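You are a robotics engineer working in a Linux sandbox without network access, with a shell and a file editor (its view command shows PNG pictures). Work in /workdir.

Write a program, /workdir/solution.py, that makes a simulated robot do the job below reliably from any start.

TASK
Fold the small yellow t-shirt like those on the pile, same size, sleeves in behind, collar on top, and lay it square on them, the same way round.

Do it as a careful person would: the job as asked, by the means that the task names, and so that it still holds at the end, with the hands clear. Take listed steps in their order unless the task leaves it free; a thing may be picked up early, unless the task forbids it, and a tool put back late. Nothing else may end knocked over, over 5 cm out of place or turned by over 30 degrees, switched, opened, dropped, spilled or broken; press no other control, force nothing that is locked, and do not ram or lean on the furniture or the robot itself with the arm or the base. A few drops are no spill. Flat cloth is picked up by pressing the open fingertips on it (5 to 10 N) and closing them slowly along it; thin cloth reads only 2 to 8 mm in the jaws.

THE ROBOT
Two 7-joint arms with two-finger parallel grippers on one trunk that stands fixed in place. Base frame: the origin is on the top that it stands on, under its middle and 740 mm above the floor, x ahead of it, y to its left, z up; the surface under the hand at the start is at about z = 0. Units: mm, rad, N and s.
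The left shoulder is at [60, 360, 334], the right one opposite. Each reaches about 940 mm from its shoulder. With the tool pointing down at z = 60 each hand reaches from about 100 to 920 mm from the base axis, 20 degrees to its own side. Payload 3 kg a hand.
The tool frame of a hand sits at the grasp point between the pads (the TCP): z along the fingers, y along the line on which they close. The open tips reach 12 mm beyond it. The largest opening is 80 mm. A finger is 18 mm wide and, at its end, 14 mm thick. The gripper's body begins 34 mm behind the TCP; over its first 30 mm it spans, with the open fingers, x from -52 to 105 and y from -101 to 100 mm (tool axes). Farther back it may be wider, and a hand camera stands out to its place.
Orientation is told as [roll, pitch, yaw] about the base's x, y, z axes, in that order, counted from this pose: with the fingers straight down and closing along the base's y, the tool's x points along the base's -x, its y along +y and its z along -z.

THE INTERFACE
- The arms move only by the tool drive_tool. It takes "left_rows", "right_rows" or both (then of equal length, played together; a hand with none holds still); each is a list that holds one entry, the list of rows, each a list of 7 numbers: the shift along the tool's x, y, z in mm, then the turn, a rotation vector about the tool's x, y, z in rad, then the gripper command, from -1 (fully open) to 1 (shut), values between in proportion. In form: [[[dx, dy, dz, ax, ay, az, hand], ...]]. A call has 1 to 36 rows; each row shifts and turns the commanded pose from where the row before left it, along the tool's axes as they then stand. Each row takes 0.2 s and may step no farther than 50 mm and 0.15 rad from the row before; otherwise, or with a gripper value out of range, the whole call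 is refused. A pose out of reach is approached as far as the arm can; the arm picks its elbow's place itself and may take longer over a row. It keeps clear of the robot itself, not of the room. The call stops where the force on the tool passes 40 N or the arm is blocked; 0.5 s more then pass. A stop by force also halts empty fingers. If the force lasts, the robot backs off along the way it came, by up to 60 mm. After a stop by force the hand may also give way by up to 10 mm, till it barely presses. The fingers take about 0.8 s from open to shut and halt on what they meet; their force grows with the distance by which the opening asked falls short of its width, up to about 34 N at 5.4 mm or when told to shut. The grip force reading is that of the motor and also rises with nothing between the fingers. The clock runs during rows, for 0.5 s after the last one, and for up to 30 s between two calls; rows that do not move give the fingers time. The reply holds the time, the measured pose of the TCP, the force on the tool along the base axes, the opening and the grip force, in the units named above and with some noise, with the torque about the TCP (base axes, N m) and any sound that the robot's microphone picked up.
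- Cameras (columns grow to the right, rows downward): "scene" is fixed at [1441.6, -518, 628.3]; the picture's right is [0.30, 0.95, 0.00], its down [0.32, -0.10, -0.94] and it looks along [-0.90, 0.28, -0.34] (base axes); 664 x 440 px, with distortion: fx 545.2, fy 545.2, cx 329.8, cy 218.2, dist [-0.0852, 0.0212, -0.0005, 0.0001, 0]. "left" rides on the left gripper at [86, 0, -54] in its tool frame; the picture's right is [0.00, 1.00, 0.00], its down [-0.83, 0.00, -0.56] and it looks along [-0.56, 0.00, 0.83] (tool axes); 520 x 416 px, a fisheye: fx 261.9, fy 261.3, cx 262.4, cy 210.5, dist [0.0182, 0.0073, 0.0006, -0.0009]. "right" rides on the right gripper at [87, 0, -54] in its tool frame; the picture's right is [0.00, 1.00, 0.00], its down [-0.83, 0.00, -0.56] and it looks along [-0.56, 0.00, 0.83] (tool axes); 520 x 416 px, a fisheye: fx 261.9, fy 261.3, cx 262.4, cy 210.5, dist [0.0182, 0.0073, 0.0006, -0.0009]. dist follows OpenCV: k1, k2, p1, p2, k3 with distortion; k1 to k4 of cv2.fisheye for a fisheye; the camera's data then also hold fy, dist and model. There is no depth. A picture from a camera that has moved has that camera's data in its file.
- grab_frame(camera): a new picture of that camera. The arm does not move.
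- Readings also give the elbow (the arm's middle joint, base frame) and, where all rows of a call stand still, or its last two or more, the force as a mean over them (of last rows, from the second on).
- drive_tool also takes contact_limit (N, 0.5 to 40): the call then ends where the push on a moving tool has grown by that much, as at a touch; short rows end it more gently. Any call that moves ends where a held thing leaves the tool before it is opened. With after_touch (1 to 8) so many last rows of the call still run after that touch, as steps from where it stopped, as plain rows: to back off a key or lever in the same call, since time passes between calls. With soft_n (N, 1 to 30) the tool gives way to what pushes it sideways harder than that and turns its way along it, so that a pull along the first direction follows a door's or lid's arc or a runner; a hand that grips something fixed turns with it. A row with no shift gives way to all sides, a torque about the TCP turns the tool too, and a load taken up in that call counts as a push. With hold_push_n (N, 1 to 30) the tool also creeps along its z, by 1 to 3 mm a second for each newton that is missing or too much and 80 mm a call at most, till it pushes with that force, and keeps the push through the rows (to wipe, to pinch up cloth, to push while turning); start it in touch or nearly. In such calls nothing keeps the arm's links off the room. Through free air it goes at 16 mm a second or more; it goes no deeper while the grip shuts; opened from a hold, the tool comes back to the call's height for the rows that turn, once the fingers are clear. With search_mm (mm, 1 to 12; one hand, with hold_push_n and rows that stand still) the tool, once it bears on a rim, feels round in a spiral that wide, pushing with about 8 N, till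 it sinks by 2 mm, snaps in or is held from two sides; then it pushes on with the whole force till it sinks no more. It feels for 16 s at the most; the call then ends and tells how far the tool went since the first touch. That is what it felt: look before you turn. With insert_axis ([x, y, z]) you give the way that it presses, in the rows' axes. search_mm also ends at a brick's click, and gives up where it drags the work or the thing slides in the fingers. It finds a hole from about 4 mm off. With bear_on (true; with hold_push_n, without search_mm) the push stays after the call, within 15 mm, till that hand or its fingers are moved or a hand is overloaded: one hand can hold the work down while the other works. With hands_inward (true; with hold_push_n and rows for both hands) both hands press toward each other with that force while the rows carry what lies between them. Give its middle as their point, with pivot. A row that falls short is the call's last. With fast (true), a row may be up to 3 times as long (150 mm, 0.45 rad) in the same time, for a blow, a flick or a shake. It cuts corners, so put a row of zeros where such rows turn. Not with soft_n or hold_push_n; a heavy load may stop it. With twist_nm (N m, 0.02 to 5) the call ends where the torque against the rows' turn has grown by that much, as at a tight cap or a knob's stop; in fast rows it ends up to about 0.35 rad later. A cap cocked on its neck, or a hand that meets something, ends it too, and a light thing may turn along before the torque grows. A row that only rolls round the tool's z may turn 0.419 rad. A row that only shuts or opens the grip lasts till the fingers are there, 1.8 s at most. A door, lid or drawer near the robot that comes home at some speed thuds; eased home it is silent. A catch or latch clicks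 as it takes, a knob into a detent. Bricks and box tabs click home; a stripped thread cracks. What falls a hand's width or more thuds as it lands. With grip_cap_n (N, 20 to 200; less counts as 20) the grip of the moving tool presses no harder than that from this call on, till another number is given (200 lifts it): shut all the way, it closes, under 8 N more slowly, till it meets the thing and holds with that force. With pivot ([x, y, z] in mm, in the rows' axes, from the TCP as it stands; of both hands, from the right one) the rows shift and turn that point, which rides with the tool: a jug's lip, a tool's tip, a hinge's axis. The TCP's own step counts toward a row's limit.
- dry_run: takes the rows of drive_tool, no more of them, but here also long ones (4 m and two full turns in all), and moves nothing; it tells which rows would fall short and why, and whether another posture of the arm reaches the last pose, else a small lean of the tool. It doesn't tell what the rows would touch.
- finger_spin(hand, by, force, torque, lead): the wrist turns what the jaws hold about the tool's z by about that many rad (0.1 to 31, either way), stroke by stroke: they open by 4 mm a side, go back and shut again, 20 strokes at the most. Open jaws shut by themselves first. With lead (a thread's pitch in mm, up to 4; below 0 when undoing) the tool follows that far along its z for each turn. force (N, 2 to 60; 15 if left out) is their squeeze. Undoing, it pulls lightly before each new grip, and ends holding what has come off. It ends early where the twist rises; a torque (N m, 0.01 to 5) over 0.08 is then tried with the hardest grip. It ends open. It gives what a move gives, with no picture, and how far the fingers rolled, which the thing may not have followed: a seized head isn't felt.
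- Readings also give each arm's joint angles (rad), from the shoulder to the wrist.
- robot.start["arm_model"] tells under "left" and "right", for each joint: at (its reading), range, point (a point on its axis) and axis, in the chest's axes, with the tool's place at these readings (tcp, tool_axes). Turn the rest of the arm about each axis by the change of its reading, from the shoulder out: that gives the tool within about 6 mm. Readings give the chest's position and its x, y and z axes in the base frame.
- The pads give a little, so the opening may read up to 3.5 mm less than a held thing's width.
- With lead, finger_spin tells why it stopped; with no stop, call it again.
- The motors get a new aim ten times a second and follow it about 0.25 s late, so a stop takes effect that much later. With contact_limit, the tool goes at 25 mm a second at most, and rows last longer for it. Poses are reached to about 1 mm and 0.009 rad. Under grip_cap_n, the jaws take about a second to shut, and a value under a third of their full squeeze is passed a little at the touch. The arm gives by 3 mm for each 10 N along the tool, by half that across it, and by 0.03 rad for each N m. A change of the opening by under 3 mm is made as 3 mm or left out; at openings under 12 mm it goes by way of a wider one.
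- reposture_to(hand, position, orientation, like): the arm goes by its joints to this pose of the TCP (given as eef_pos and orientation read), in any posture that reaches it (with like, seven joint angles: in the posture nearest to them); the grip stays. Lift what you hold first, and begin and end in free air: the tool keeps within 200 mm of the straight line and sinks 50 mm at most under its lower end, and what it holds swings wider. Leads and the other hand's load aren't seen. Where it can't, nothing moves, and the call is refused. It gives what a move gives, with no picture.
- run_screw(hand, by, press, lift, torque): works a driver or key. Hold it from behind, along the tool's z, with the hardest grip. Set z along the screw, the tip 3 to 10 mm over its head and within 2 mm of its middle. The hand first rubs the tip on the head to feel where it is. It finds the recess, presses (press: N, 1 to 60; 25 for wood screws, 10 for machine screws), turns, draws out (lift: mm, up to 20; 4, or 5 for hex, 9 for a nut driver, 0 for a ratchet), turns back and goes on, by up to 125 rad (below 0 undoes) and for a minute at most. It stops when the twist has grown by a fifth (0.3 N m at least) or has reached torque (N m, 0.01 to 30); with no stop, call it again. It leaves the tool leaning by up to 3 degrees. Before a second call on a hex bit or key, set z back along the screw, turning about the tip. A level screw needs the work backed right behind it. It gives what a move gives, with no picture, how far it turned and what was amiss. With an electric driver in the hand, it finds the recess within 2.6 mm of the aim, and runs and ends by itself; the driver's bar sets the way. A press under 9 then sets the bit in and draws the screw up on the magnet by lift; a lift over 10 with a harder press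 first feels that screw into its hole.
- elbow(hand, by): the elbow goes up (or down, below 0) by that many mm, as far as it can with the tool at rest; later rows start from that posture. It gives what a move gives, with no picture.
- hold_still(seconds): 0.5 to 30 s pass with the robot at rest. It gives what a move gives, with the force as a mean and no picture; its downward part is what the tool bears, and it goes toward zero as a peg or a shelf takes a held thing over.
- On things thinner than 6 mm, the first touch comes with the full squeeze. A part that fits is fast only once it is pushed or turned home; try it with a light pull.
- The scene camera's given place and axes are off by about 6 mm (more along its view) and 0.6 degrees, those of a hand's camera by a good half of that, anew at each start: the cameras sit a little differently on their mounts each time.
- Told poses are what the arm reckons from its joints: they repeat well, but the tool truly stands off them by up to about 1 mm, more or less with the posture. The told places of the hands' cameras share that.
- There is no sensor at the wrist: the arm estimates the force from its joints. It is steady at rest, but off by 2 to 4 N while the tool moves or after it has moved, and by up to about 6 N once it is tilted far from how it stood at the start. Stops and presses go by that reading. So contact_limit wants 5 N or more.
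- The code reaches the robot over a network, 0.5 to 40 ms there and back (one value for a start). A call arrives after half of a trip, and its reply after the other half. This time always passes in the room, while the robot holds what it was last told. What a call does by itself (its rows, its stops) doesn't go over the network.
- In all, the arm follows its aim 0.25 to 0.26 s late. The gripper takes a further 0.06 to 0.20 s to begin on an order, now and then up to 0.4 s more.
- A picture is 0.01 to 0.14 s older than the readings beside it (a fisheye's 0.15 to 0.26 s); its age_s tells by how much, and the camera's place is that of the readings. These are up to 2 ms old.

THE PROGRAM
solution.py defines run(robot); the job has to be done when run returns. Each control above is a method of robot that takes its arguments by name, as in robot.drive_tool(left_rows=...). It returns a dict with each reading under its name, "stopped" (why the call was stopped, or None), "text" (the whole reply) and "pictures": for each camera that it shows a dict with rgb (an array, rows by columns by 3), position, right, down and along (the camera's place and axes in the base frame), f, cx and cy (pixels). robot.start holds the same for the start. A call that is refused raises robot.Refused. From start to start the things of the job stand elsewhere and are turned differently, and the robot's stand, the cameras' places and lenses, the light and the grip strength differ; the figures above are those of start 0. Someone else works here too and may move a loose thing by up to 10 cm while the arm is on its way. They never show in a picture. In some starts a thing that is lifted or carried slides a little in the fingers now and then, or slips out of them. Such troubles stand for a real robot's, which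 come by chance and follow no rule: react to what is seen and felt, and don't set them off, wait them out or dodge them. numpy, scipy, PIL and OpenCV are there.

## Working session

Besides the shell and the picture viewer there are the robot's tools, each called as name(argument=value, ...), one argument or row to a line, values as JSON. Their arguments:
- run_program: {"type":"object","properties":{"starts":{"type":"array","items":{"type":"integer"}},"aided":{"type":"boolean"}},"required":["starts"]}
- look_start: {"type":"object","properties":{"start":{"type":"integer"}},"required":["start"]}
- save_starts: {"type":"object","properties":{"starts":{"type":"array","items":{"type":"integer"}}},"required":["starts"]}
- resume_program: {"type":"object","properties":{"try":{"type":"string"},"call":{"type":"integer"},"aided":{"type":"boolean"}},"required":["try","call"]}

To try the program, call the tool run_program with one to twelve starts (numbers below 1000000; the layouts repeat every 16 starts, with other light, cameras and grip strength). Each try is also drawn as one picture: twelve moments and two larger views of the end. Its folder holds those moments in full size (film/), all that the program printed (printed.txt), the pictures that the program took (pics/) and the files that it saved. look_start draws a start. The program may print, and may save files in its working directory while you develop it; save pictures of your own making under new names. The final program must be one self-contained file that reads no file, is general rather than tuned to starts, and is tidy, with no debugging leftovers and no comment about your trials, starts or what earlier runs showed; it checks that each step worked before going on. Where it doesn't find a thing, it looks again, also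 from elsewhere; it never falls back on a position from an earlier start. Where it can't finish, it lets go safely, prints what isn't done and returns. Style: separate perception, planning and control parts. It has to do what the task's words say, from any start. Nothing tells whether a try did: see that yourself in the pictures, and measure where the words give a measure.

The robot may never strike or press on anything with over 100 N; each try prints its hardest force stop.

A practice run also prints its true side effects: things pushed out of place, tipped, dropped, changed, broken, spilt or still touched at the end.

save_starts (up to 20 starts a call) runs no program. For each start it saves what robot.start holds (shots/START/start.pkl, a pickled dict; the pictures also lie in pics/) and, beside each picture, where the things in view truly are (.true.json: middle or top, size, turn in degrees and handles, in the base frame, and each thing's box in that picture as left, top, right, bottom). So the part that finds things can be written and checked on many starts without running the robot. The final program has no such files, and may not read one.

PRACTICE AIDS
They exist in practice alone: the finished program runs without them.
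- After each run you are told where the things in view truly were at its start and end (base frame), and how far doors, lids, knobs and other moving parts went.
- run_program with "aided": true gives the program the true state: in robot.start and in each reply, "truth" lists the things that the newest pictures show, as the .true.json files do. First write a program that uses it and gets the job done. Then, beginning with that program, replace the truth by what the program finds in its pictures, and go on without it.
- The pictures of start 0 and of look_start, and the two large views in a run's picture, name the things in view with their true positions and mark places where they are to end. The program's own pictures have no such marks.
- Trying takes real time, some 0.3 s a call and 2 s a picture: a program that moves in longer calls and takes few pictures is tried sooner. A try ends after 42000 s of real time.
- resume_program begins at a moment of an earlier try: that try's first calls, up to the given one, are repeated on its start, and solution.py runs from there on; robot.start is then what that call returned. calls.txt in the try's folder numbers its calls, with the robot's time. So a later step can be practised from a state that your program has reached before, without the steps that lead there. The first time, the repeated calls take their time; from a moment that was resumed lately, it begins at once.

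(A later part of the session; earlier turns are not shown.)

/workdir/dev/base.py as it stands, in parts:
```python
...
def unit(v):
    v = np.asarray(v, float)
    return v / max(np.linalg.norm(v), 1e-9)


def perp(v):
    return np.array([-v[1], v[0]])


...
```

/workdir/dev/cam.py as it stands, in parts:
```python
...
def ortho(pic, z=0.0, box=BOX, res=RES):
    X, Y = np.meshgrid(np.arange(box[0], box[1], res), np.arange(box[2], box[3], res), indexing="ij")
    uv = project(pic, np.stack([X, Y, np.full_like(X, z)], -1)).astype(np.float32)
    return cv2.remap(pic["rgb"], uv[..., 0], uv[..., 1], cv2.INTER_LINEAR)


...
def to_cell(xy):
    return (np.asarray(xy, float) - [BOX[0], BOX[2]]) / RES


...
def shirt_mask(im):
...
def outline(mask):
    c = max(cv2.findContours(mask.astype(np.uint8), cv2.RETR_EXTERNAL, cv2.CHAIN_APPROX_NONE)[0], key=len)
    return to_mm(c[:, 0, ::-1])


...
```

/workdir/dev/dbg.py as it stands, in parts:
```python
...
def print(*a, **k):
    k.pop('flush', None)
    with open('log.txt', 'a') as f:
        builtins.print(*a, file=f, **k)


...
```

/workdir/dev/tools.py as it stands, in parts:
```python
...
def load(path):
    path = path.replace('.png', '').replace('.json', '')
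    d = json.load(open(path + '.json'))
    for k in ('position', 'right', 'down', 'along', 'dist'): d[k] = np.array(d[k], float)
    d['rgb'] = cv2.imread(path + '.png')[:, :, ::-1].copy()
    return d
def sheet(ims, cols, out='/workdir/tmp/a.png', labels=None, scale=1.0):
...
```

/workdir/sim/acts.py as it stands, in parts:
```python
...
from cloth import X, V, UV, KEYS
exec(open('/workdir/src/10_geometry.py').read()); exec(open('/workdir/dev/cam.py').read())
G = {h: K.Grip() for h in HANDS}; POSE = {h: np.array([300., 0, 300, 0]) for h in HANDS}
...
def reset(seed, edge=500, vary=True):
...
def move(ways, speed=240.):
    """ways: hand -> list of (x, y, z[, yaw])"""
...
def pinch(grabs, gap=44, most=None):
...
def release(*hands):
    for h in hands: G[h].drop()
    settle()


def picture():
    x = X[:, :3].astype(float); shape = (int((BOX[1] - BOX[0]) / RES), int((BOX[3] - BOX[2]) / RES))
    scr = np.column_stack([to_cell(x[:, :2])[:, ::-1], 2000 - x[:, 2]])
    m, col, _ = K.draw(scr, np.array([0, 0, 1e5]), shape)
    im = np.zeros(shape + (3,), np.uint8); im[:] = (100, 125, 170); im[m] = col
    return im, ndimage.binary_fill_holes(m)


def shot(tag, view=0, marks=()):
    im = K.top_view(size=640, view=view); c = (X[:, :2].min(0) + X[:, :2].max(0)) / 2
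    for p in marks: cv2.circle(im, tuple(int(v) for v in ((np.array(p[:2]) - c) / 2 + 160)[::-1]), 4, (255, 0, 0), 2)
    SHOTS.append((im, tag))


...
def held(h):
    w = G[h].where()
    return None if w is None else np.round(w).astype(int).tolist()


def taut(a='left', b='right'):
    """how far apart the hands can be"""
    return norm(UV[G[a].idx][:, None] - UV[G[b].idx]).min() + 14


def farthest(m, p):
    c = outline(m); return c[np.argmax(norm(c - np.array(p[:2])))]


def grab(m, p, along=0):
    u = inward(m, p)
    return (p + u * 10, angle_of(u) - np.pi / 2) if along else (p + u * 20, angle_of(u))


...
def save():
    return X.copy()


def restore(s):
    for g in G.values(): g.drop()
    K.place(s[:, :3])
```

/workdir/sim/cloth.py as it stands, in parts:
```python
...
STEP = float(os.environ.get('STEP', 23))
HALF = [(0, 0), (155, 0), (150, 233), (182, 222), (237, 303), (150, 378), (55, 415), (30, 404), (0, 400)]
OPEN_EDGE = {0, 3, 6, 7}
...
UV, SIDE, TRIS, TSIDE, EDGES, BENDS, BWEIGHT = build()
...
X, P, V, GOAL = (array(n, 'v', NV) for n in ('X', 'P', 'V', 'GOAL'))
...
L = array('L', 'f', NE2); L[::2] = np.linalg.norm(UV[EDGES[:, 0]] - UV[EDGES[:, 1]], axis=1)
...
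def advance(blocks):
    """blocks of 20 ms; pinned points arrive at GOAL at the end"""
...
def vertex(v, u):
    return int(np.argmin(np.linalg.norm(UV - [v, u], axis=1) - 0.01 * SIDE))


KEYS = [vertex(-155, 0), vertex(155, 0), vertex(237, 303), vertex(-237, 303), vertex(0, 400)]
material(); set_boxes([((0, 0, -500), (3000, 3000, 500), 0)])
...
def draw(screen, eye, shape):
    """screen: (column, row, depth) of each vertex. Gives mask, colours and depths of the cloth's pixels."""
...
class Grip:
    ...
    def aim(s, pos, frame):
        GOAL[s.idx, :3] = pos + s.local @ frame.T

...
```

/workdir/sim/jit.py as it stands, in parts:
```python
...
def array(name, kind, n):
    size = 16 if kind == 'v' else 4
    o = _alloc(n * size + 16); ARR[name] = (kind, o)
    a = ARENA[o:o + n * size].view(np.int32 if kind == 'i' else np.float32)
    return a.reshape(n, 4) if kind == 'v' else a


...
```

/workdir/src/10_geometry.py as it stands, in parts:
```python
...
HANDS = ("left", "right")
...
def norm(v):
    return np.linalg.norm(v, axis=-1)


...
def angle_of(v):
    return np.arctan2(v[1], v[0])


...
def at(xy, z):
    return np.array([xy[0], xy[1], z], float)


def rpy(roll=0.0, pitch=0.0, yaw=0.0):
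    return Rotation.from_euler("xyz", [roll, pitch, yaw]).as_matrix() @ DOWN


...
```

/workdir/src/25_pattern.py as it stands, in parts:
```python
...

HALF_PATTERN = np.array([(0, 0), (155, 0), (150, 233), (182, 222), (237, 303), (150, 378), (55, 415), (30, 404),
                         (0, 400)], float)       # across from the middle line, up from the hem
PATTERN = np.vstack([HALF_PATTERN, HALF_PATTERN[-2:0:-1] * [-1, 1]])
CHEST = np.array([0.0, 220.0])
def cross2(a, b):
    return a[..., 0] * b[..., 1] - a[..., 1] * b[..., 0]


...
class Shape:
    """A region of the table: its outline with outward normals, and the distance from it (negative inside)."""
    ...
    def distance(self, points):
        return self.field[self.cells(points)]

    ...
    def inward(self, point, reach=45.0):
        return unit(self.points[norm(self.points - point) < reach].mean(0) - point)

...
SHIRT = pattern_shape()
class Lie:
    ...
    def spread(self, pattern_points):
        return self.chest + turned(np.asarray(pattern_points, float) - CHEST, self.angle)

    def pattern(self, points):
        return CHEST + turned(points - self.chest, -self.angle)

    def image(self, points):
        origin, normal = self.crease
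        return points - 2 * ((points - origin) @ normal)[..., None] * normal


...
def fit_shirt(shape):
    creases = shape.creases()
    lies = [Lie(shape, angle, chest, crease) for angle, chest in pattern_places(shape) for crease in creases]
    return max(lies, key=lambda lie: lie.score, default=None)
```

View /workdir/tmp/a.png

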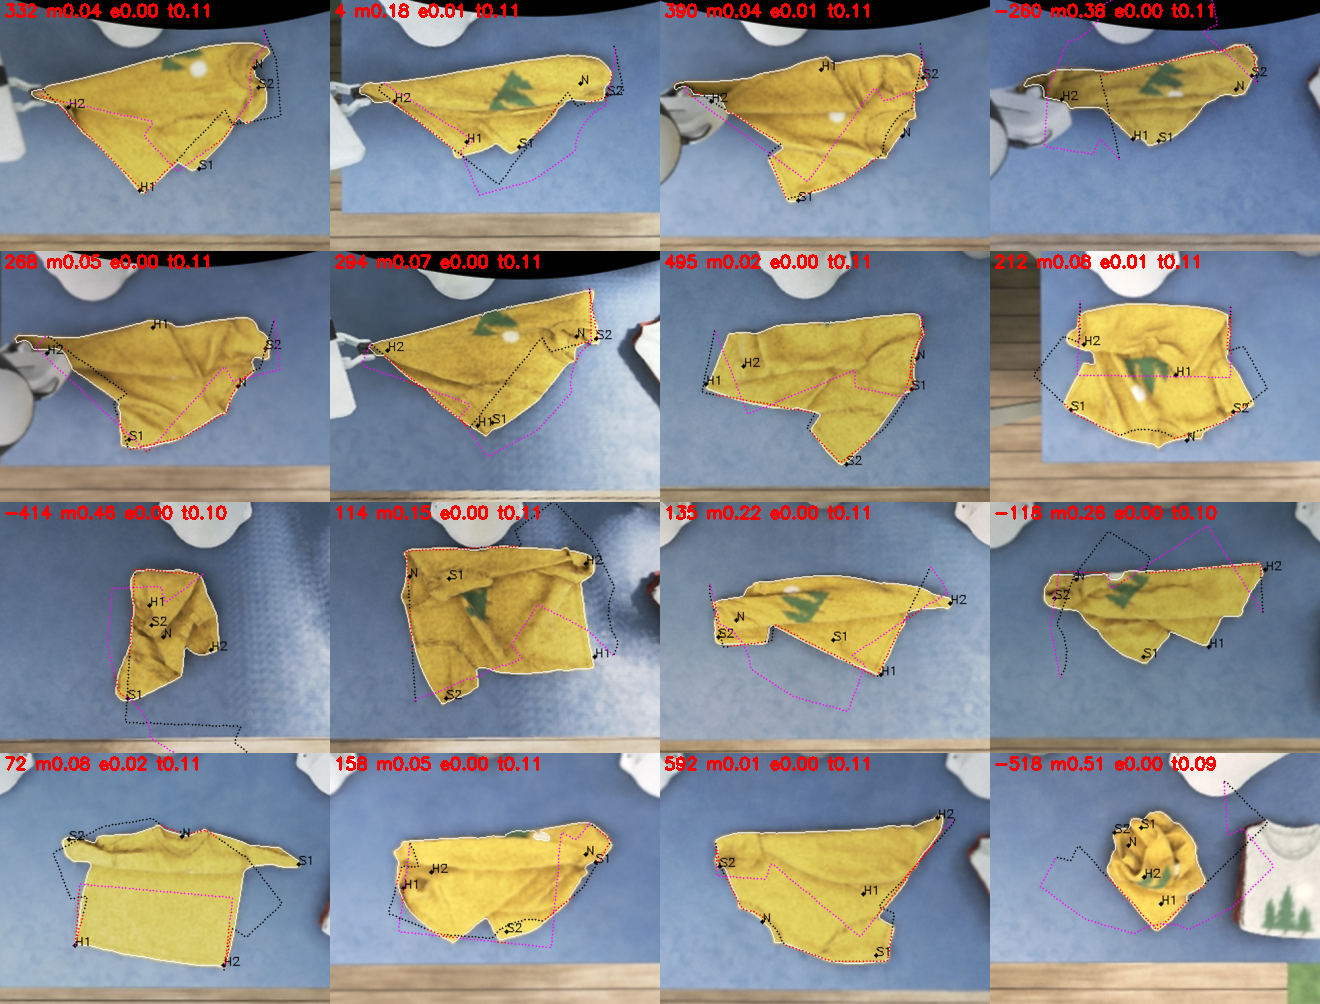

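```bash
cd /workdir && cat > tmp/z.py <<'EOF'
exec(open('/workdir/dev/tools.py').read())
exec(open('/workdir/src/10_geometry.py').read()); exec(open('/workdir/src/25_pattern.py').read())
ims=[]
for g in ['014_start2/v06_foldA','009_start4/v04_diag','009_start6/v04_diag','014_start15/v06_foldA','010_start13/v01_flat','009_start13/v04_diag']:
    im=cv2.imread('/workdir/runs/'+g+'.png')[:,:,::-1].copy(); m=shirt_mask(im); S=Shape(m); L=fit_shirt(S)
    V,U=np.meshgrid(np.arange(-260,260,1.2),np.arange(450,-30,-1.2)); w=to_cell(L.spread(np.dstack([V,U]))).astype(np.float32)
    o=cv2.remap(im,w[...,1],w[...,0],cv2.INTER_CUBIC)
    cv2.polylines(o,[np.round(np.c_[(PATTERN[:,0]+260)/1.2,(450-PATTERN[:,1])/1.2]).astype(np.int32)],True,(255,0,0),1)
    ims.append(o)
sheet(ims,3)
EOF
python3 tmp/z.py
```

```text
(no output)
```

View /workdir/tmp/a.png

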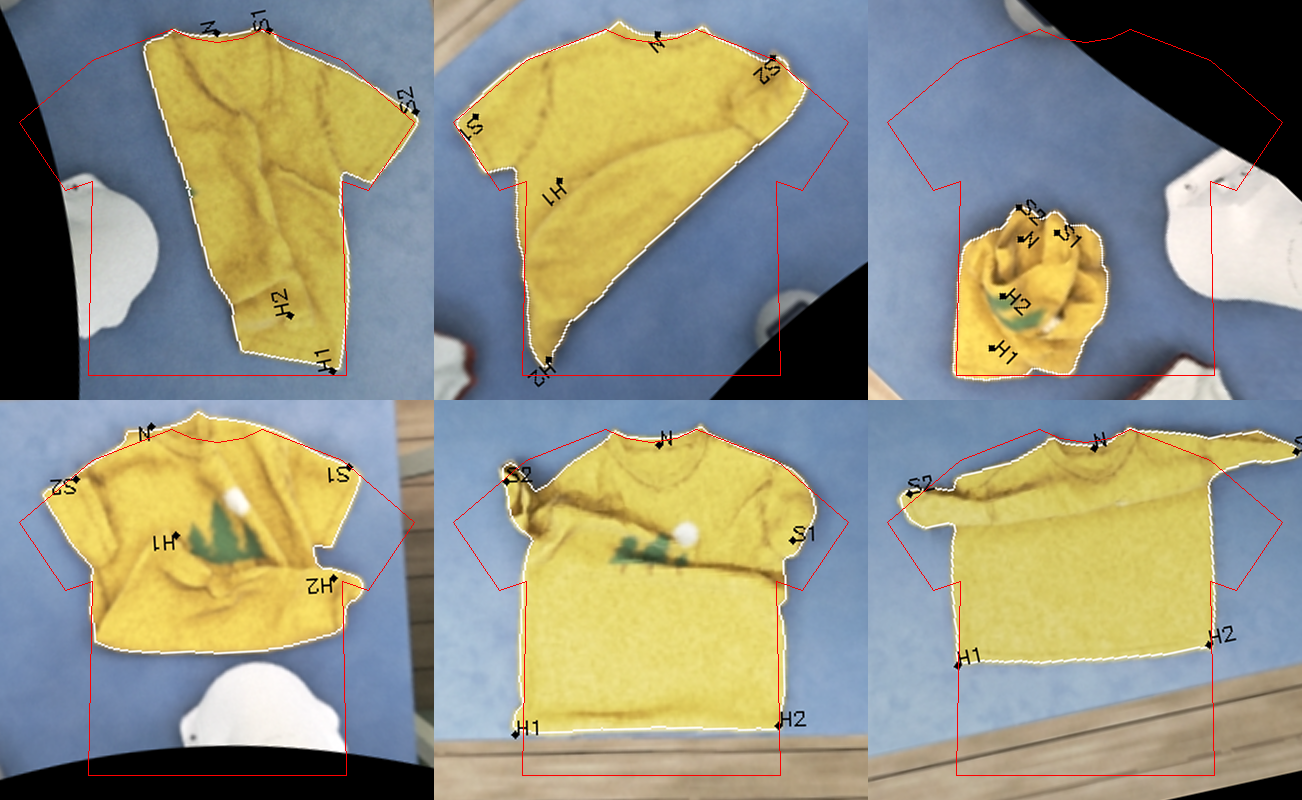

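```bash
cd /workdir && python3 - <<'EOF'
import re
s=open('src/25_pattern.py').read()
a=s.index("HALF_PATTERN = "); b=s.index("PATTERN = np.vstack")
s=s[:a]+"""HALF_PATTERN = np.array([(0, 0), (155, 0), (152, 244), (188, 236), (239, 306), (148, 380), (62, 411), (51, 420),
                         (32, 408), (0, 403)], float)       # across from the middle line, up from the hem
"""+s[b:]
open('src/25_pattern.py','w').write(s)
s=open('sim/cloth.py').read()
s=s.replace("(150, 233), (182, 222), (237, 303), (150, 378), (55, 415), (30, 404), (0, 400)]","(152, 244), (188, 236), (239, 306), (148, 380), (52, 418), (28, 406), (0, 403)]")
s=s.replace("vertex(237, 303), vertex(-237, 303), vertex(0, 400)","vertex(239, 306), vertex(-239, 306), vertex(0, 403)")
open('sim/cloth.py','w').write(s)
s=open('sim/acts.py').read()
s=s.replace("exec(open('/workdir/dev/cam.py').read())","exec(open('/workdir/dev/cam.py').read()); exec(open('/workdir/src/25_pattern.py').read())")
open('sim/acts.py','w').write(s)
EOF
cd sim && cat > pol1.py <<'EOF'
import acts, pickle
from acts import *

def lay(D, edge=500, yl=-110):
    a,b=POSE['left'],POSE['right']
    ang=angle_of(a[:2]-b[:2])-np.pi/2
    ya,yb=a[3]-ang,b[3]-ang
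    path=[(430,400),(edge+50,360),(edge+50,280),(330,110),(230,50),(190,22)]
    move({'left':[at(a,100)]+[(x,yl,z,ya) for x,z in path],'right':[at(b,100)]+[(x,yl-D,z,yb) for x,z in path]},200)
    release('left','right')

def trail(h,high=600,way=-1):
    a=POSE[h]; y=-80 if way<0 else -560
    move({h:[(a[0],a[1],110),(360,y,high),(360,y,high),(360,y+way*480,120)]})

def candidates(L):
    S=L.shape; pat=SHIRT.edge-SHIRT.normals*0
    out=[]
    for i in np.flatnonzero(L.seen>0.45):
        p=L.edge[i]; q=p-L.normals[i]*15
        me=pat[i]-SHIRT.normals[i]*15
        img=L.image(L.spread(me)); other=SHIRT.distance(L.pattern(img))
        out.append((q,me,float(np.clip((30-other)/25,0,1))*(abs(L.beyond[i])>45),L.normals[i],L.beyond[i]>0))
    # the ends of the crease
    b=L.beyond
    for i in np.flatnonzero(b*np.roll(b,1)<0):
        t=perp(L.crease[1]); t=t*np.sign((L.edge[i]-S.centre)@t)
        near=S.edge[(S.edge-L.crease[0])@L.crease[1]>-60]; tip=near[np.argmax(near@t)]
        if norm(tip-L.edge[i])<70: out.append((tip+S.inward(tip)*18,pat[i]-SHIRT.normals[i]*15,0.3,t,False))
    return out

def choose(L):
    C=candidates(L); best=None
    if len(C)<2: return None
    q=np.array([c[0] for c in C]); me=np.array([c[1] for c in C]); dirt=np.array([c[2]+0.3*c[4] for c in C])
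    i,j=np.nonzero((q[:,None,1]-q[None,:,1]>220)&(norm(me[:,None]-me[None])>280)&(q[:,None,0]<485)&(q[None,:,0]<485))
    if not len(i): return None
    d=unit(me[j]-me[i]); side=cross2(d[:,None],SHIRT.sparse[None]-me[i][:,None])>0
    cut=np.minimum(side.mean(1),1-side.mean(1))
    along=np.einsum('nk,pk->np',d,PATTERN); over=np.maximum((me[i]*d).sum(1)-along.min(1),0)+np.maximum(along.max(1)-(me[j]*d).sum(1),0)
    cost=np.maximum(cut,.2)+0.5*abs(d[:,0])+0.4*(dirt[i]+dirt[j])+over/400
    k=np.argmin(cost)
    return C[i[k]],C[j[k]],cost[k]

def episode(seed,passes=6,verbose=True):
    reset(seed); log=[]
    m=picture()[1]; p=outline(m); p=p[np.argmin(p[:,0])]
    pinch({'left':grab(m,p)}); trail('left',520); release('left')
    def retrail():
        m=picture()[1]; c=outline(m); p=c[np.argmax(c[:,1])]
        pinch({'right':grab(m,p)}); trail('right'); m=picture()[1]
        p=farthest(m,POSE['right']); pinch({'left':grab(m,p)})
    retrail()
    for n in range(passes):
        if not (len(G['left'].idx) and len(G['right'].idx)): release('left','right'); retrail(); continue
        tag='%s %s'%(held('left'),held('right')); lay(taut()-10)
        m=picture()[1]; S=Shape(m); L=fit_shirt(S); c=choose(L) if L.score>100 else None
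        pickle.dump((X.copy(),tag),open('/workdir/tmp/states/%d_%d.pkl'%(seed,n),'wb'))
        log.append('%d'%L.score)
        if c:
            shot(tag.replace(' ','')+' %d'%L.score,marks=[c[0][0],c[1][0]])
            pinch({h:(k[0],angle_of(k[3])) for h,k in zip(HANDS,c)},36)
        else:
            far=S.edge@[1,0]; a=S.edge[np.argmax(S.edge@unit([.8,1]))]; b=S.edge[np.argmax(S.edge@unit([.8,-1]))]
            if a[1]-b[1]>200:
                shot(tag.replace(' ','')+' %d*'%L.score,marks=[a,b]); pinch({'left':grab(m,a),'right':grab(m,b)},36)
            else:
                shot(tag.replace(' ','')+' %d T'%L.score); retrail()
    print(seed,log,flush=True)
if __name__=='__main__':
    t0=time.time()
    for seed in range(int(sys.argv[1]),int(sys.argv[2])): episode(seed)
    print(time.time()-t0); K.sheet([s[0][40:280] for s in SHOTS],6,[s[1] for s in SHOTS],.68,sys.argv[3])
EOF
mkdir -p ../tmp/states; python3 pol1.py 0 7 ../tmp/a.png & python3 pol1.py 7 14 ../tmp/b.png; wait
```

```text
7 ['86', '-26', '329', '127', '457', '448']
0 ['662', '503', '488', '722', '665', '629']
8 ['213', '-5', '158', '-100', '138', '144']
1 ['322', '299', '14', '117', '0', '126']
9 ['747', '684', '722', '619', '551', '742']
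2 ['253', '337', '309', '232', '139', '184']
10 ['115', '450', '553', '595', '625', '605']
3 ['400', '338', '401', '520', '357', '273']
11 ['-305', '-269', '-243', '-53', '-63', '-84']
4 ['-149', '-99', '445', '399', '490', '460']
12 ['-286', '-193', '-105', '-143', '304', '-125']
5 ['112', '-58', '-48', '296', '37', '194']
13 ['337', '163', '497', '284', '512', '509']
179.27900767326355
6 ['298', '10', '297', '178', '287', '236']
188.39453792572021
```

View /workdir/tmp/a.png

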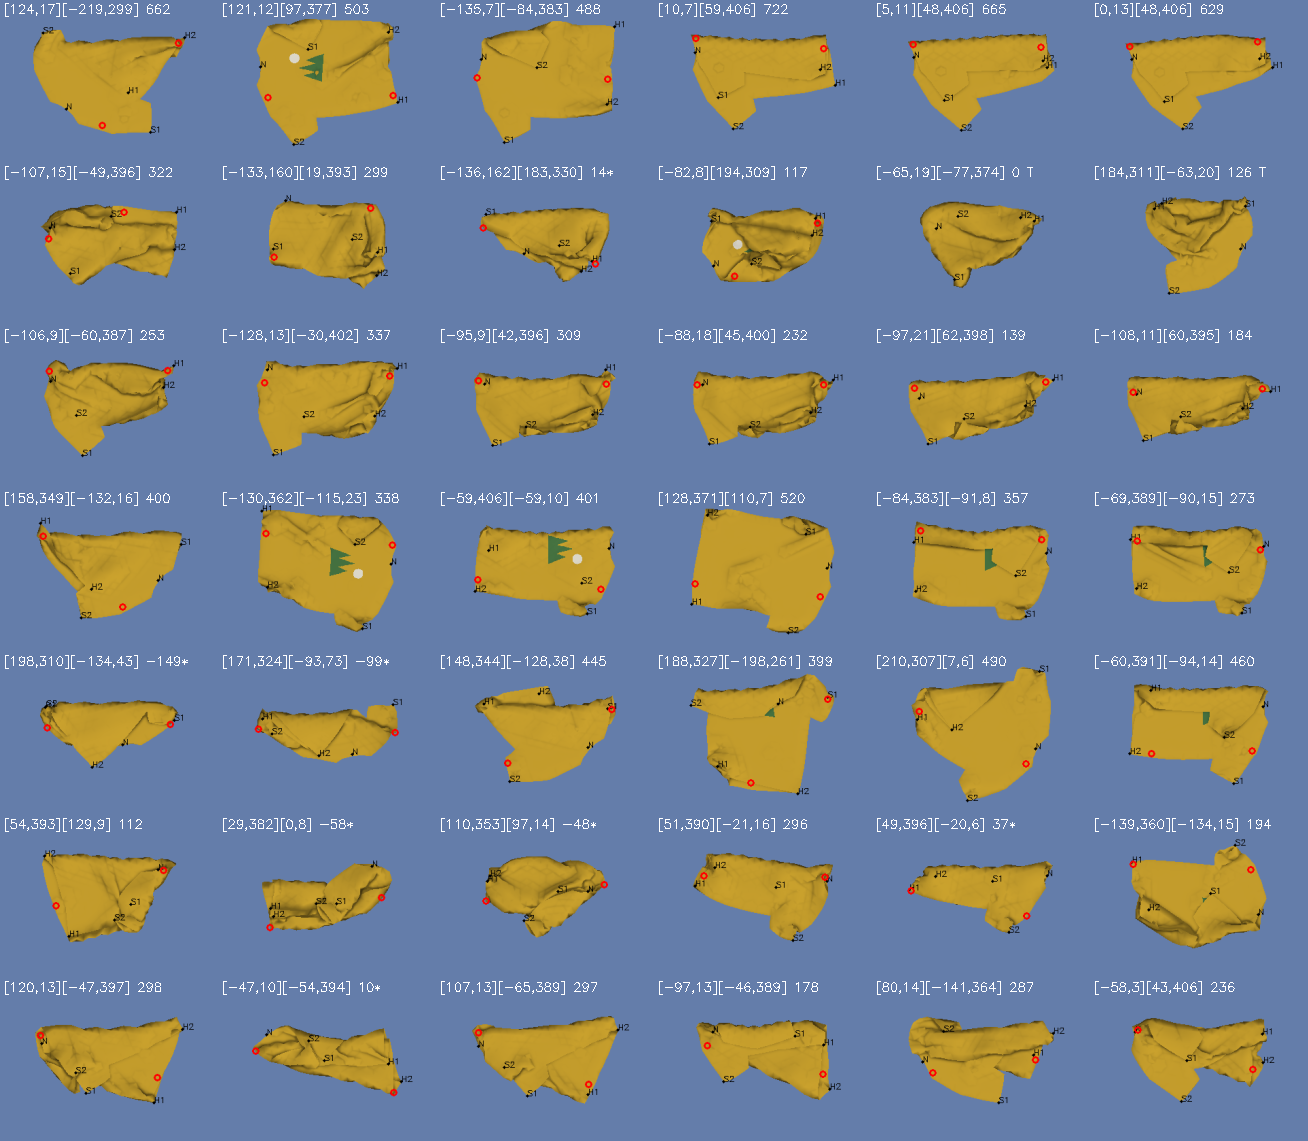

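```bash
cd /workdir/sim && cat >> acts.py <<'EOF'


def shake(hands, step, times=4, fast=3):
    """rows of 0.2 s to and fro, followed with lag"""
    base = {h: POSE[h].copy() for h in hands}
    t = np.r_[0, np.tile([1, 0], times), 0, 0, 0]; t = np.interp(np.arange(0, len(t) - 1, .1), np.arange(len(t)), t)
    for k in range(2): t = ndimage.uniform_filter1d(t, 5, mode='nearest')
    for s in t:
        for h in hands: G[h].aim(base[h][:3] + s * np.array(step), rpy(0, 0, base[h][3]))
        K.advance(1)


def front_area():
    x = X[:, :3].astype(float); scr = np.column_stack([(x[:, 1] - x[:, 1].min()) / 2 + 3, (x[:, 2].max() - x[:, 2]) / 2 + 3, 2000 - x[:, 0]])
    return K.draw(scr, np.array([1e5, 0, 0]), (300, 300))[0].sum() * 4 / SHIRT.area


def name(h):
    if not len(G[h].idx): return 'none'
    uv = UV[G[h].idx]
    if norm(uv - uv.mean(0)).max() > 48: return 'dirty'
    v, u = uv.mean(0); s = '+' if v > 0 else '-'; v = abs(v)
    return ('H' + s if u < 45 and v > 100 else 'hem' if u < 45 else 'S' + s if v > 185 else 'sh' + s if u > 320 and v > 95 else 'N' + s if u > 360 else 'side' if v > 120 else 'mid')
EOF
cat > e1.py <<'EOF'
import acts, pickle, collections
from acts import *
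from cloth import Q
def trail(h,style):
    a=POSE[h]; move({h:[(a[0],a[1],110),(360,-80,580)]})
    if 'shake' in style: shake([h],(0,0,-100))
    else: move({h:[(360,-80,580)]*3})
    if 'flat' in style: move({h:[(360,-80,520),(360,-230,450),(360,-400,330),(360,-640,100)]})
    elif 'long' in style: move({h:[(360,-80,520),(360,-560,120),(360,-760,100)]})
    else: move({h:[(360,-560,120)]})
res=collections.defaultdict(list); t0=time.time()
for seed in range(int(sys.argv[1]),int(sys.argv[2])):
    reset(seed); m=picture()[1]; p=outline(m); p=p[np.argmin(p[:,0])]
    pinch({'left':grab(m,p)}); trail('left','plain'); release('left'); m=picture()[1]; p=farthest(m,POSE['left']); s=save()
    for style in ('plain','flat','long','shake flat'):
        restore(s); pinch({'right':grab(m,p,1)},36); trail('right',style); m2=picture()[1]; q=farthest(m2,POSE['right'])
        pinch({'left':grab(m2,q,1)},36)
        if not(len(G['left'].idx) and len(G['right'].idx)): res[style].append('none'); continue
        a,b=POSE['left'],POSE['right']; D=taut()-8
        move({'left':[at(a,100),(430,-100,400),(430,-100,400)],'right':[b,(430,-100-D,400),(430,-100-D,400)]}); f0=front_area()
        shake(HANDS,(0,0,-100)); f1=front_area(); shake(HANDS,(100,0,0)); f2=front_area()
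        res[style].append('%s/%s:%d,%d,%d'%(name('right'),name('left'),f0*100,f1*100,f2*100))
for k,v in res.items(): print(k,' '.join(v))
print(time.time()-t0)
EOF
export LAYERS=1; python3 e1.py 0 14 > ../tmp/o1 & python3 e1.py 14 28 > ../tmp/o2; wait; cat ../tmp/o1 ../tmp/o2
```

```text
plain H-/S+:47,46,44 H-/S+:53,56,53 N+/H+:37,64,64 sh+/H-:42,45,43 sh-/dirty:24,25,25 sh+/H-:44,45,45 S-/H+:60,60,58 mid/N-:25,28,25 N+/H+:45,46,44 S-/dirty:36,35,34 S+/dirty:44,42,43 S+/H-:51,48,46 hem/N-:36,36,34 H+/S-:31,32,38
flat H-/sh+:34,44,42 H-/S+:56,53,50 N+/H+:38,64,65 sh+/side:33,40,38 sh-/dirty:24,23,24 sh+/H-:35,42,41 S-/H+:50,56,53 mid/N-:26,26,24 N+/H+:43,45,43 S-/H+:56,57,52 S+/S-:44,45,47 S+/H-:50,48,48 hem/dirty:34,35,37 H+/S-:31,29,28
long H-/sh+:34,45,42 H-/S+:51,55,53 N+/hem:49,52,51 sh+/side:40,42,40 sh-/dirty:26,47,47 sh+/H-:33,41,42 S-/H+:58,57,54 mid/N-:27,29,26 N+/H+:46,48,51 S-/H+:57,56,55 S+/S-:41,42,41 S+/H-:53,52,50 hem/N-:36,38,44 H+/S-:32,31,37
shake flat H-/sh+:36,45,43 H-/S+:48,52,50 N+/H-:47,46,46 sh+/H-:48,47,47 sh-/dirty:18,18,18 sh+/H-:46,48,46 S-/H+:57,54,54 mid/sh+:27,27,28 N+/H+:44,44,45 S-/H+:54,54,54 S+/S-:45,51,49 S+/H-:50,48,46 hem/N-:40,40,40 H+/S-:31,28,41
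122.38548636436462
plain side/H-:43,45,43 sh-/dirty:27,27,25 S-/H+:58,57,54 H-/dirty:29,39,38 S+/H-:57,56,54 H-/S+:52,51,49 H-/S+:44,44,45 sh-/H+:48,48,46 H+/S-:35,36,35 sh-/dirty:22,22,21 dirty/side:26,27,25 H-/S+:58,57,54 H+/S-:52,51,50 S-/H+:46,45,45
flat side/H-:44,46,45 sh-/H+:38,47,46 S-/H+:55,54,52 H-/sh+:46,44,44 S+/H-:57,53,53 H-/S+:51,54,50 H-/S+:45,45,44 sh-/H+:37,46,45 H+/S-:32,31,29 sh-/dirty:23,24,26 dirty/side:26,27,25 H-/S+:56,56,55 H+/S-:57,55,55 S-/H+:45,45,44
long side/dirty:35,36,34 sh-/dirty:21,23,20 S-/dirty:16,17,14 H-/dirty:45,44,44 S+/H-:58,56,54 H-/S+:50,50,49 H-/S+:45,44,44 sh-/H+:45,42,39 H+/S-:26,30,31 sh-/dirty:41,41,42 dirty/side:23,23,24 H-/S+:57,58,54 H+/dirty:39,39,34 S-/H+:45,44,43
shake flat side/H-:45,46,45 sh-/H+:40,47,42 S-/H+:33,46,45 H-/dirty:39,39,27 S+/H-:58,57,54 H-/S+:49,51,48 H-/S+:45,45,46 sh-/H+:48,48,46 H+/S-:32,33,31 sh-/dirty:23,22,22 dirty/side:24,26,24 H-/S+:58,57,56 H+/S-:56,56,52 S-/H+:40,50,53
119.93197226524353
```

```bash
cd /workdir && cat > tmp/z.py <<'EOF'
exec(open('/workdir/dev/tools.py').read())
ims=[]
T={0:[[400,-99],[341,-118],[326,-46],[368,-234],[295,-138]],8:[[405,-182],[346,-200],[331,-128],[372,-316],[300,-220]],2:[[315,50],[265,14],[227,77],[327,-88],[227,-21]]}
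for s in (0,8,2):
    f=sorted(glob.glob('/workdir/runs/015_start%d/pics/*_right.png'%s))[1]; p=load(f); c=np.mean(T[s],0)
    box=(c[0]-150,c[0]+150,c[1]-170,c[1]+150); im=ortho(p,10,box,0.74)
    im=np.clip((im.astype(float)-40)*1.3,0,255).astype(np.uint8)
    for q,n in zip(T[s],'H1 H2 S1 S2 N'.split()):
        w=(int((q[1]-box[2])/.74),int((q[0]-box[0])/.74)); cv2.circle(im,w,2,(255,0,0),-1); cv2.putText(im,n,w,0,.4,(255,0,0),1)
    ims.append(im)
import pickle
best=[]
for s in range(16):
    for h in ('left','right'):
        p=load('/workdir/shots/%d/pics/000_%s.png'%(s,h)); th=[t for t in json.load(open('/workdir/shots/%d/pics/000_%s.true.json'%(s,h)))['things'] if 'yellow' in t['name']]
        if th:
            b=th[0]['box'] if 'box' in th[0] else [v for k,v in th[0].items() if 'box' in k][0]
            if b[0]>5 and b[1]>5 and b[2]<515: best.append(((b[2]-b[0])*(b[3]-b[1]),s,h,b,p))
for a,s,h,b,p in sorted(best,key=lambda t:-t[0])[:3]:
    c=((b[0]+b[2])/2,(b[1]+b[3])/2); print(s,h,b,p['position']); ims.append(cv2.resize(cv2.getRectSubPix(p['rgb'],(216,200),c),None,fx=2,fy=2,interpolation=cv2.INTER_CUBIC))
sheet(ims,3)
EOF
python3 tmp/z.py
```

```text
8 right [337, 23, 489, 179] [ 287.3 -456.7  386.6]
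```

View /workdir/tmp/a.png

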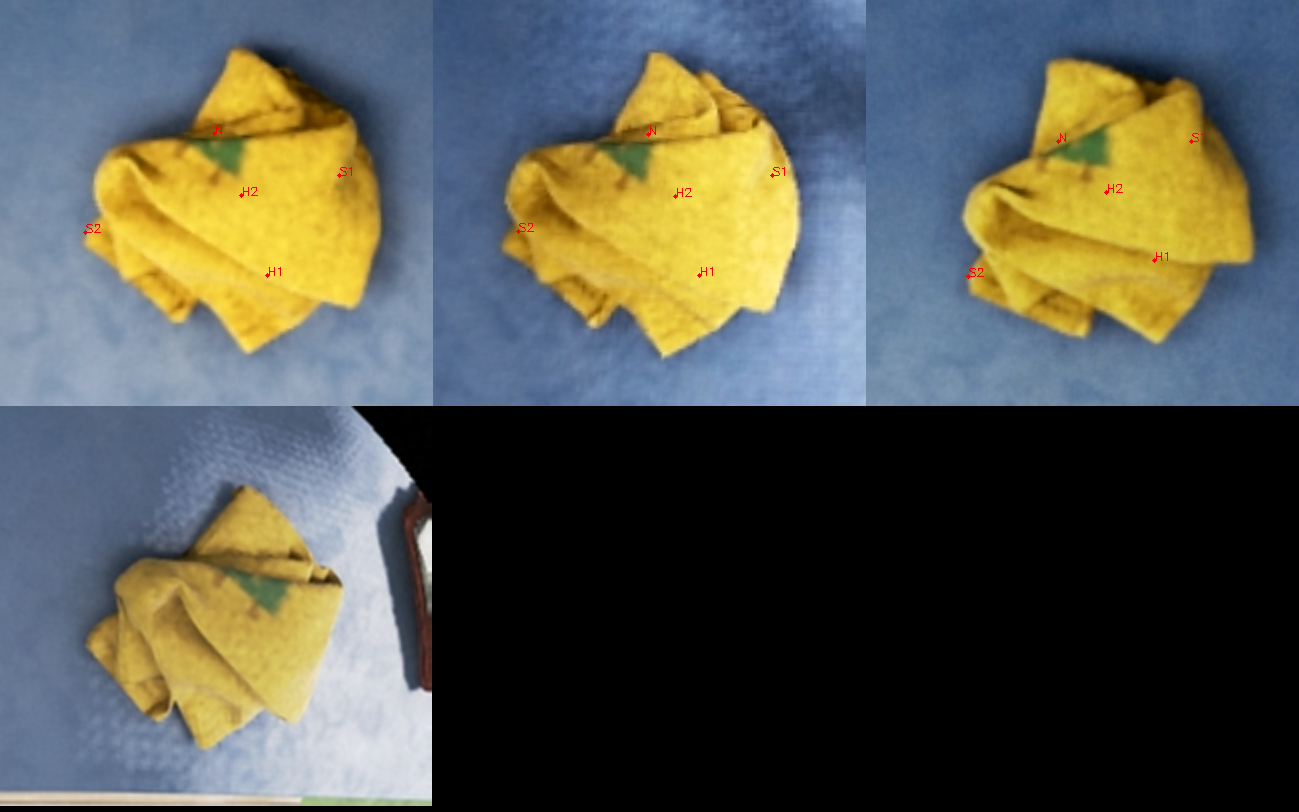

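```bash
cd /workdir && ls -la . src dev sim && wc -l src/* dev/*.py sim/*.py && ls runs
```

```text
.:
total 72
drwxr-xr-x 10 agent agent  4096 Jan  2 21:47 .
drwxr-xr-x 22 root  root   4096 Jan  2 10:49 ..
drwxr-xr-x  2 agent agent  4096 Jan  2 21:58 dev
drwxr-xr-x  2 agent agent  4096 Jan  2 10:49 pics
drwxr-xr-x 53 agent agent  4096 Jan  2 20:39 runs
drwxr-xr-x 18 agent agent  4096 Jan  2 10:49 shots
drwxr-xr-x  2 agent agent  4096 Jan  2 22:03 sim
-rw-r--r--  1 agent agent 31104 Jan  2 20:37 solution.py
drwxr-xr-x  2 agent agent  4096 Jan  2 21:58 src
drwxr-xr-x  3 agent agent  4096 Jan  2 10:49 start0
drwxr-xr-x  3 agent agent  4096 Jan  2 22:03 tmp

dev:
total 124
drwxr-xr-x  2 agent agent 4096 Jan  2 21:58 .
drwxr-xr-x 10 agent agent 4096 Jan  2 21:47 ..
-rw-r--r--  1 agent agent  137 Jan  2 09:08 b.sh
-rw-r--r--  1 agent agent 4888 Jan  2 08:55 base.py
-rw-r--r--  1 agent agent  285 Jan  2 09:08 build.py
-rw-r--r--  1 agent agent 3303 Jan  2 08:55 cam.py
-rw-r--r--  1 agent agent 1841 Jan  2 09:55 coll.py
-rw-r--r--  1 agent agent 3824 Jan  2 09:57 dbg.py
-rw-r--r--  1 agent agent  745 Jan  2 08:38 e1.py
-rw-r--r--  1 agent agent 1950 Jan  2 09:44 e10.py
-rw-r--r--  1 agent agent 3106 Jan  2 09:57 e11.py
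-rw-r--r--  1 agent agent 6065 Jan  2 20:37 e12.py
-rw-r--r--  1 agent agent 1199 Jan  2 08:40 e2.py
-rw-r--r--  1 agent agent  264 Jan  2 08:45 e3.py
-rw-r--r--  1 agent agent  824 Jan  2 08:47 e4.py
-rw-r--r--  1 agent agent 2323 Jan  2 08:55 e5.py
-rw-r--r--  1 agent agent 2097 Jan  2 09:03 e6.py
-rw-r--r--  1 agent agent 1789 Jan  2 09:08 e7.py
-rw-r--r--  1 agent agent 1071 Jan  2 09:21 e8.py
-rw-r--r--  1 agent agent 1231 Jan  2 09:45 e9.py
-rw-r--r--  1 agent agent 3699 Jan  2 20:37 fake.py
-rw-r--r--  1 agent agent  815 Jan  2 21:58 fitreal.py
-rw-r--r--  1 agent agent 2247 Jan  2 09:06 iksim.py
-rw-r--r--  1 agent agent 1098 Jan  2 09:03 kin.py
-rw-r--r--  1 agent agent 1911 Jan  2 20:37 lib7.py
-rw-r--r--  1 agent agent  622 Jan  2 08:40 pics.py
-rw-r--r--  1 agent agent 1088 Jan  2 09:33 q.py
-rw-r--r--  1 agent agent 1615 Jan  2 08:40 tools.py
-rw-r--r--  1 agent agent 1391 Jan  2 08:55 views.py

sim:
total 84
drwxr-xr-x  2 agent agent  4096 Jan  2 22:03 .
drwxr-xr-x 10 agent agent  4096 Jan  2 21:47 ..
-rw-r--r--  1 agent agent  5455 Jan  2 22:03 acts.py
-rw-r--r--  1 agent agent 20821 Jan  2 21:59 cloth.py
-rw-r--r--  1 agent agent  1488 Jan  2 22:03 e1.py
-rw-r--r--  1 agent agent 13250 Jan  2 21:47 jit.py
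-rw-r--r--  1 agent agent  3623 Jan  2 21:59 pol1.py
-rw-r--r--  1 agent agent   704 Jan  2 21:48 t1.py
-rw-r--r--  1 agent agent  1061 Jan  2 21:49 t2.py
-rw-r--r--  1 agent agent  1811 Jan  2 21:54 t3.py
-rw-r--r--  1 agent agent  1269 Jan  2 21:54 t4.py
-rw-r--r--  1 agent agent   927 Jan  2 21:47 t_jit.py

src:
total 36
drwxr-xr-x  2 agent agent 4096 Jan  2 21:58 .
drwxr-xr-x 10 agent agent 4096 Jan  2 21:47 ..
-rw-r--r--  1 agent agent 1371 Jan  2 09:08 10_geometry.py
-rw-r--r--  1 agent agent 7734 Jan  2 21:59 25_pattern.py
-rw-r--r--  1 agent agent 5782 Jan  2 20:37 35_kinematics.py
-rw-r--r--  1 agent agent 7336 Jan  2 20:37 40_control.py
    59 src/10_geometry.py
   146 src/25_pattern.py
   111 src/35_kinematics.py
   155 src/40_control.py
   122 dev/base.py
     4 dev/build.py
    86 dev/cam.py
    22 dev/coll.py
   101 dev/dbg.py
    19 dev/e1.py
    39 dev/e10.py
    73 dev/e11.py
   128 dev/e12.py
    26 dev/e2.py
     7 dev/e3.py
    20 dev/e4.py
    61 dev/e5.py
    28 dev/e6.py
    41 dev/e7.py
    24 dev/e8.py
    30 dev/e9.py
    59 dev/fake.py
    11 dev/fitreal.py
    40 dev/iksim.py
    30 dev/kin.py
    65 dev/lib7.py
    10 dev/pics.py
    16 dev/q.py
    28 dev/tools.py
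    25 dev/views.py
   148 sim/acts.py
   541 sim/cloth.py
    24 sim/e1.py
   281 sim/jit.py
    73 sim/pol1.py
    12 sim/t1.py
    15 sim/t2.py
    24 sim/t3.py
    27 sim/t4.py
    22 sim/t_jit.py
  2753 total
002_start0
003_start0
004_start1
004_start2
004_start3
004_start4
004_start5
004_start6
004_start7
004_start8
005_start0
005_start10
005_start11
005_start12
005_start13
005_start14
005_start15
005_start9
006_start0
007_start0
007_start10
007_start12
007_start2
007_start7
007_start9
008_start1
008_start11
008_start15
008_start6
009_start1
009_start11
009_start13
009_start15
009_start4
009_start6
010_start13
011_start13
012_start15
013_start13
014_start0
014_start15
014_start2
014_start3
014_start6
014_start8
015_start0
015_start12
015_start15
015_start2
015_start4
015_start8
```

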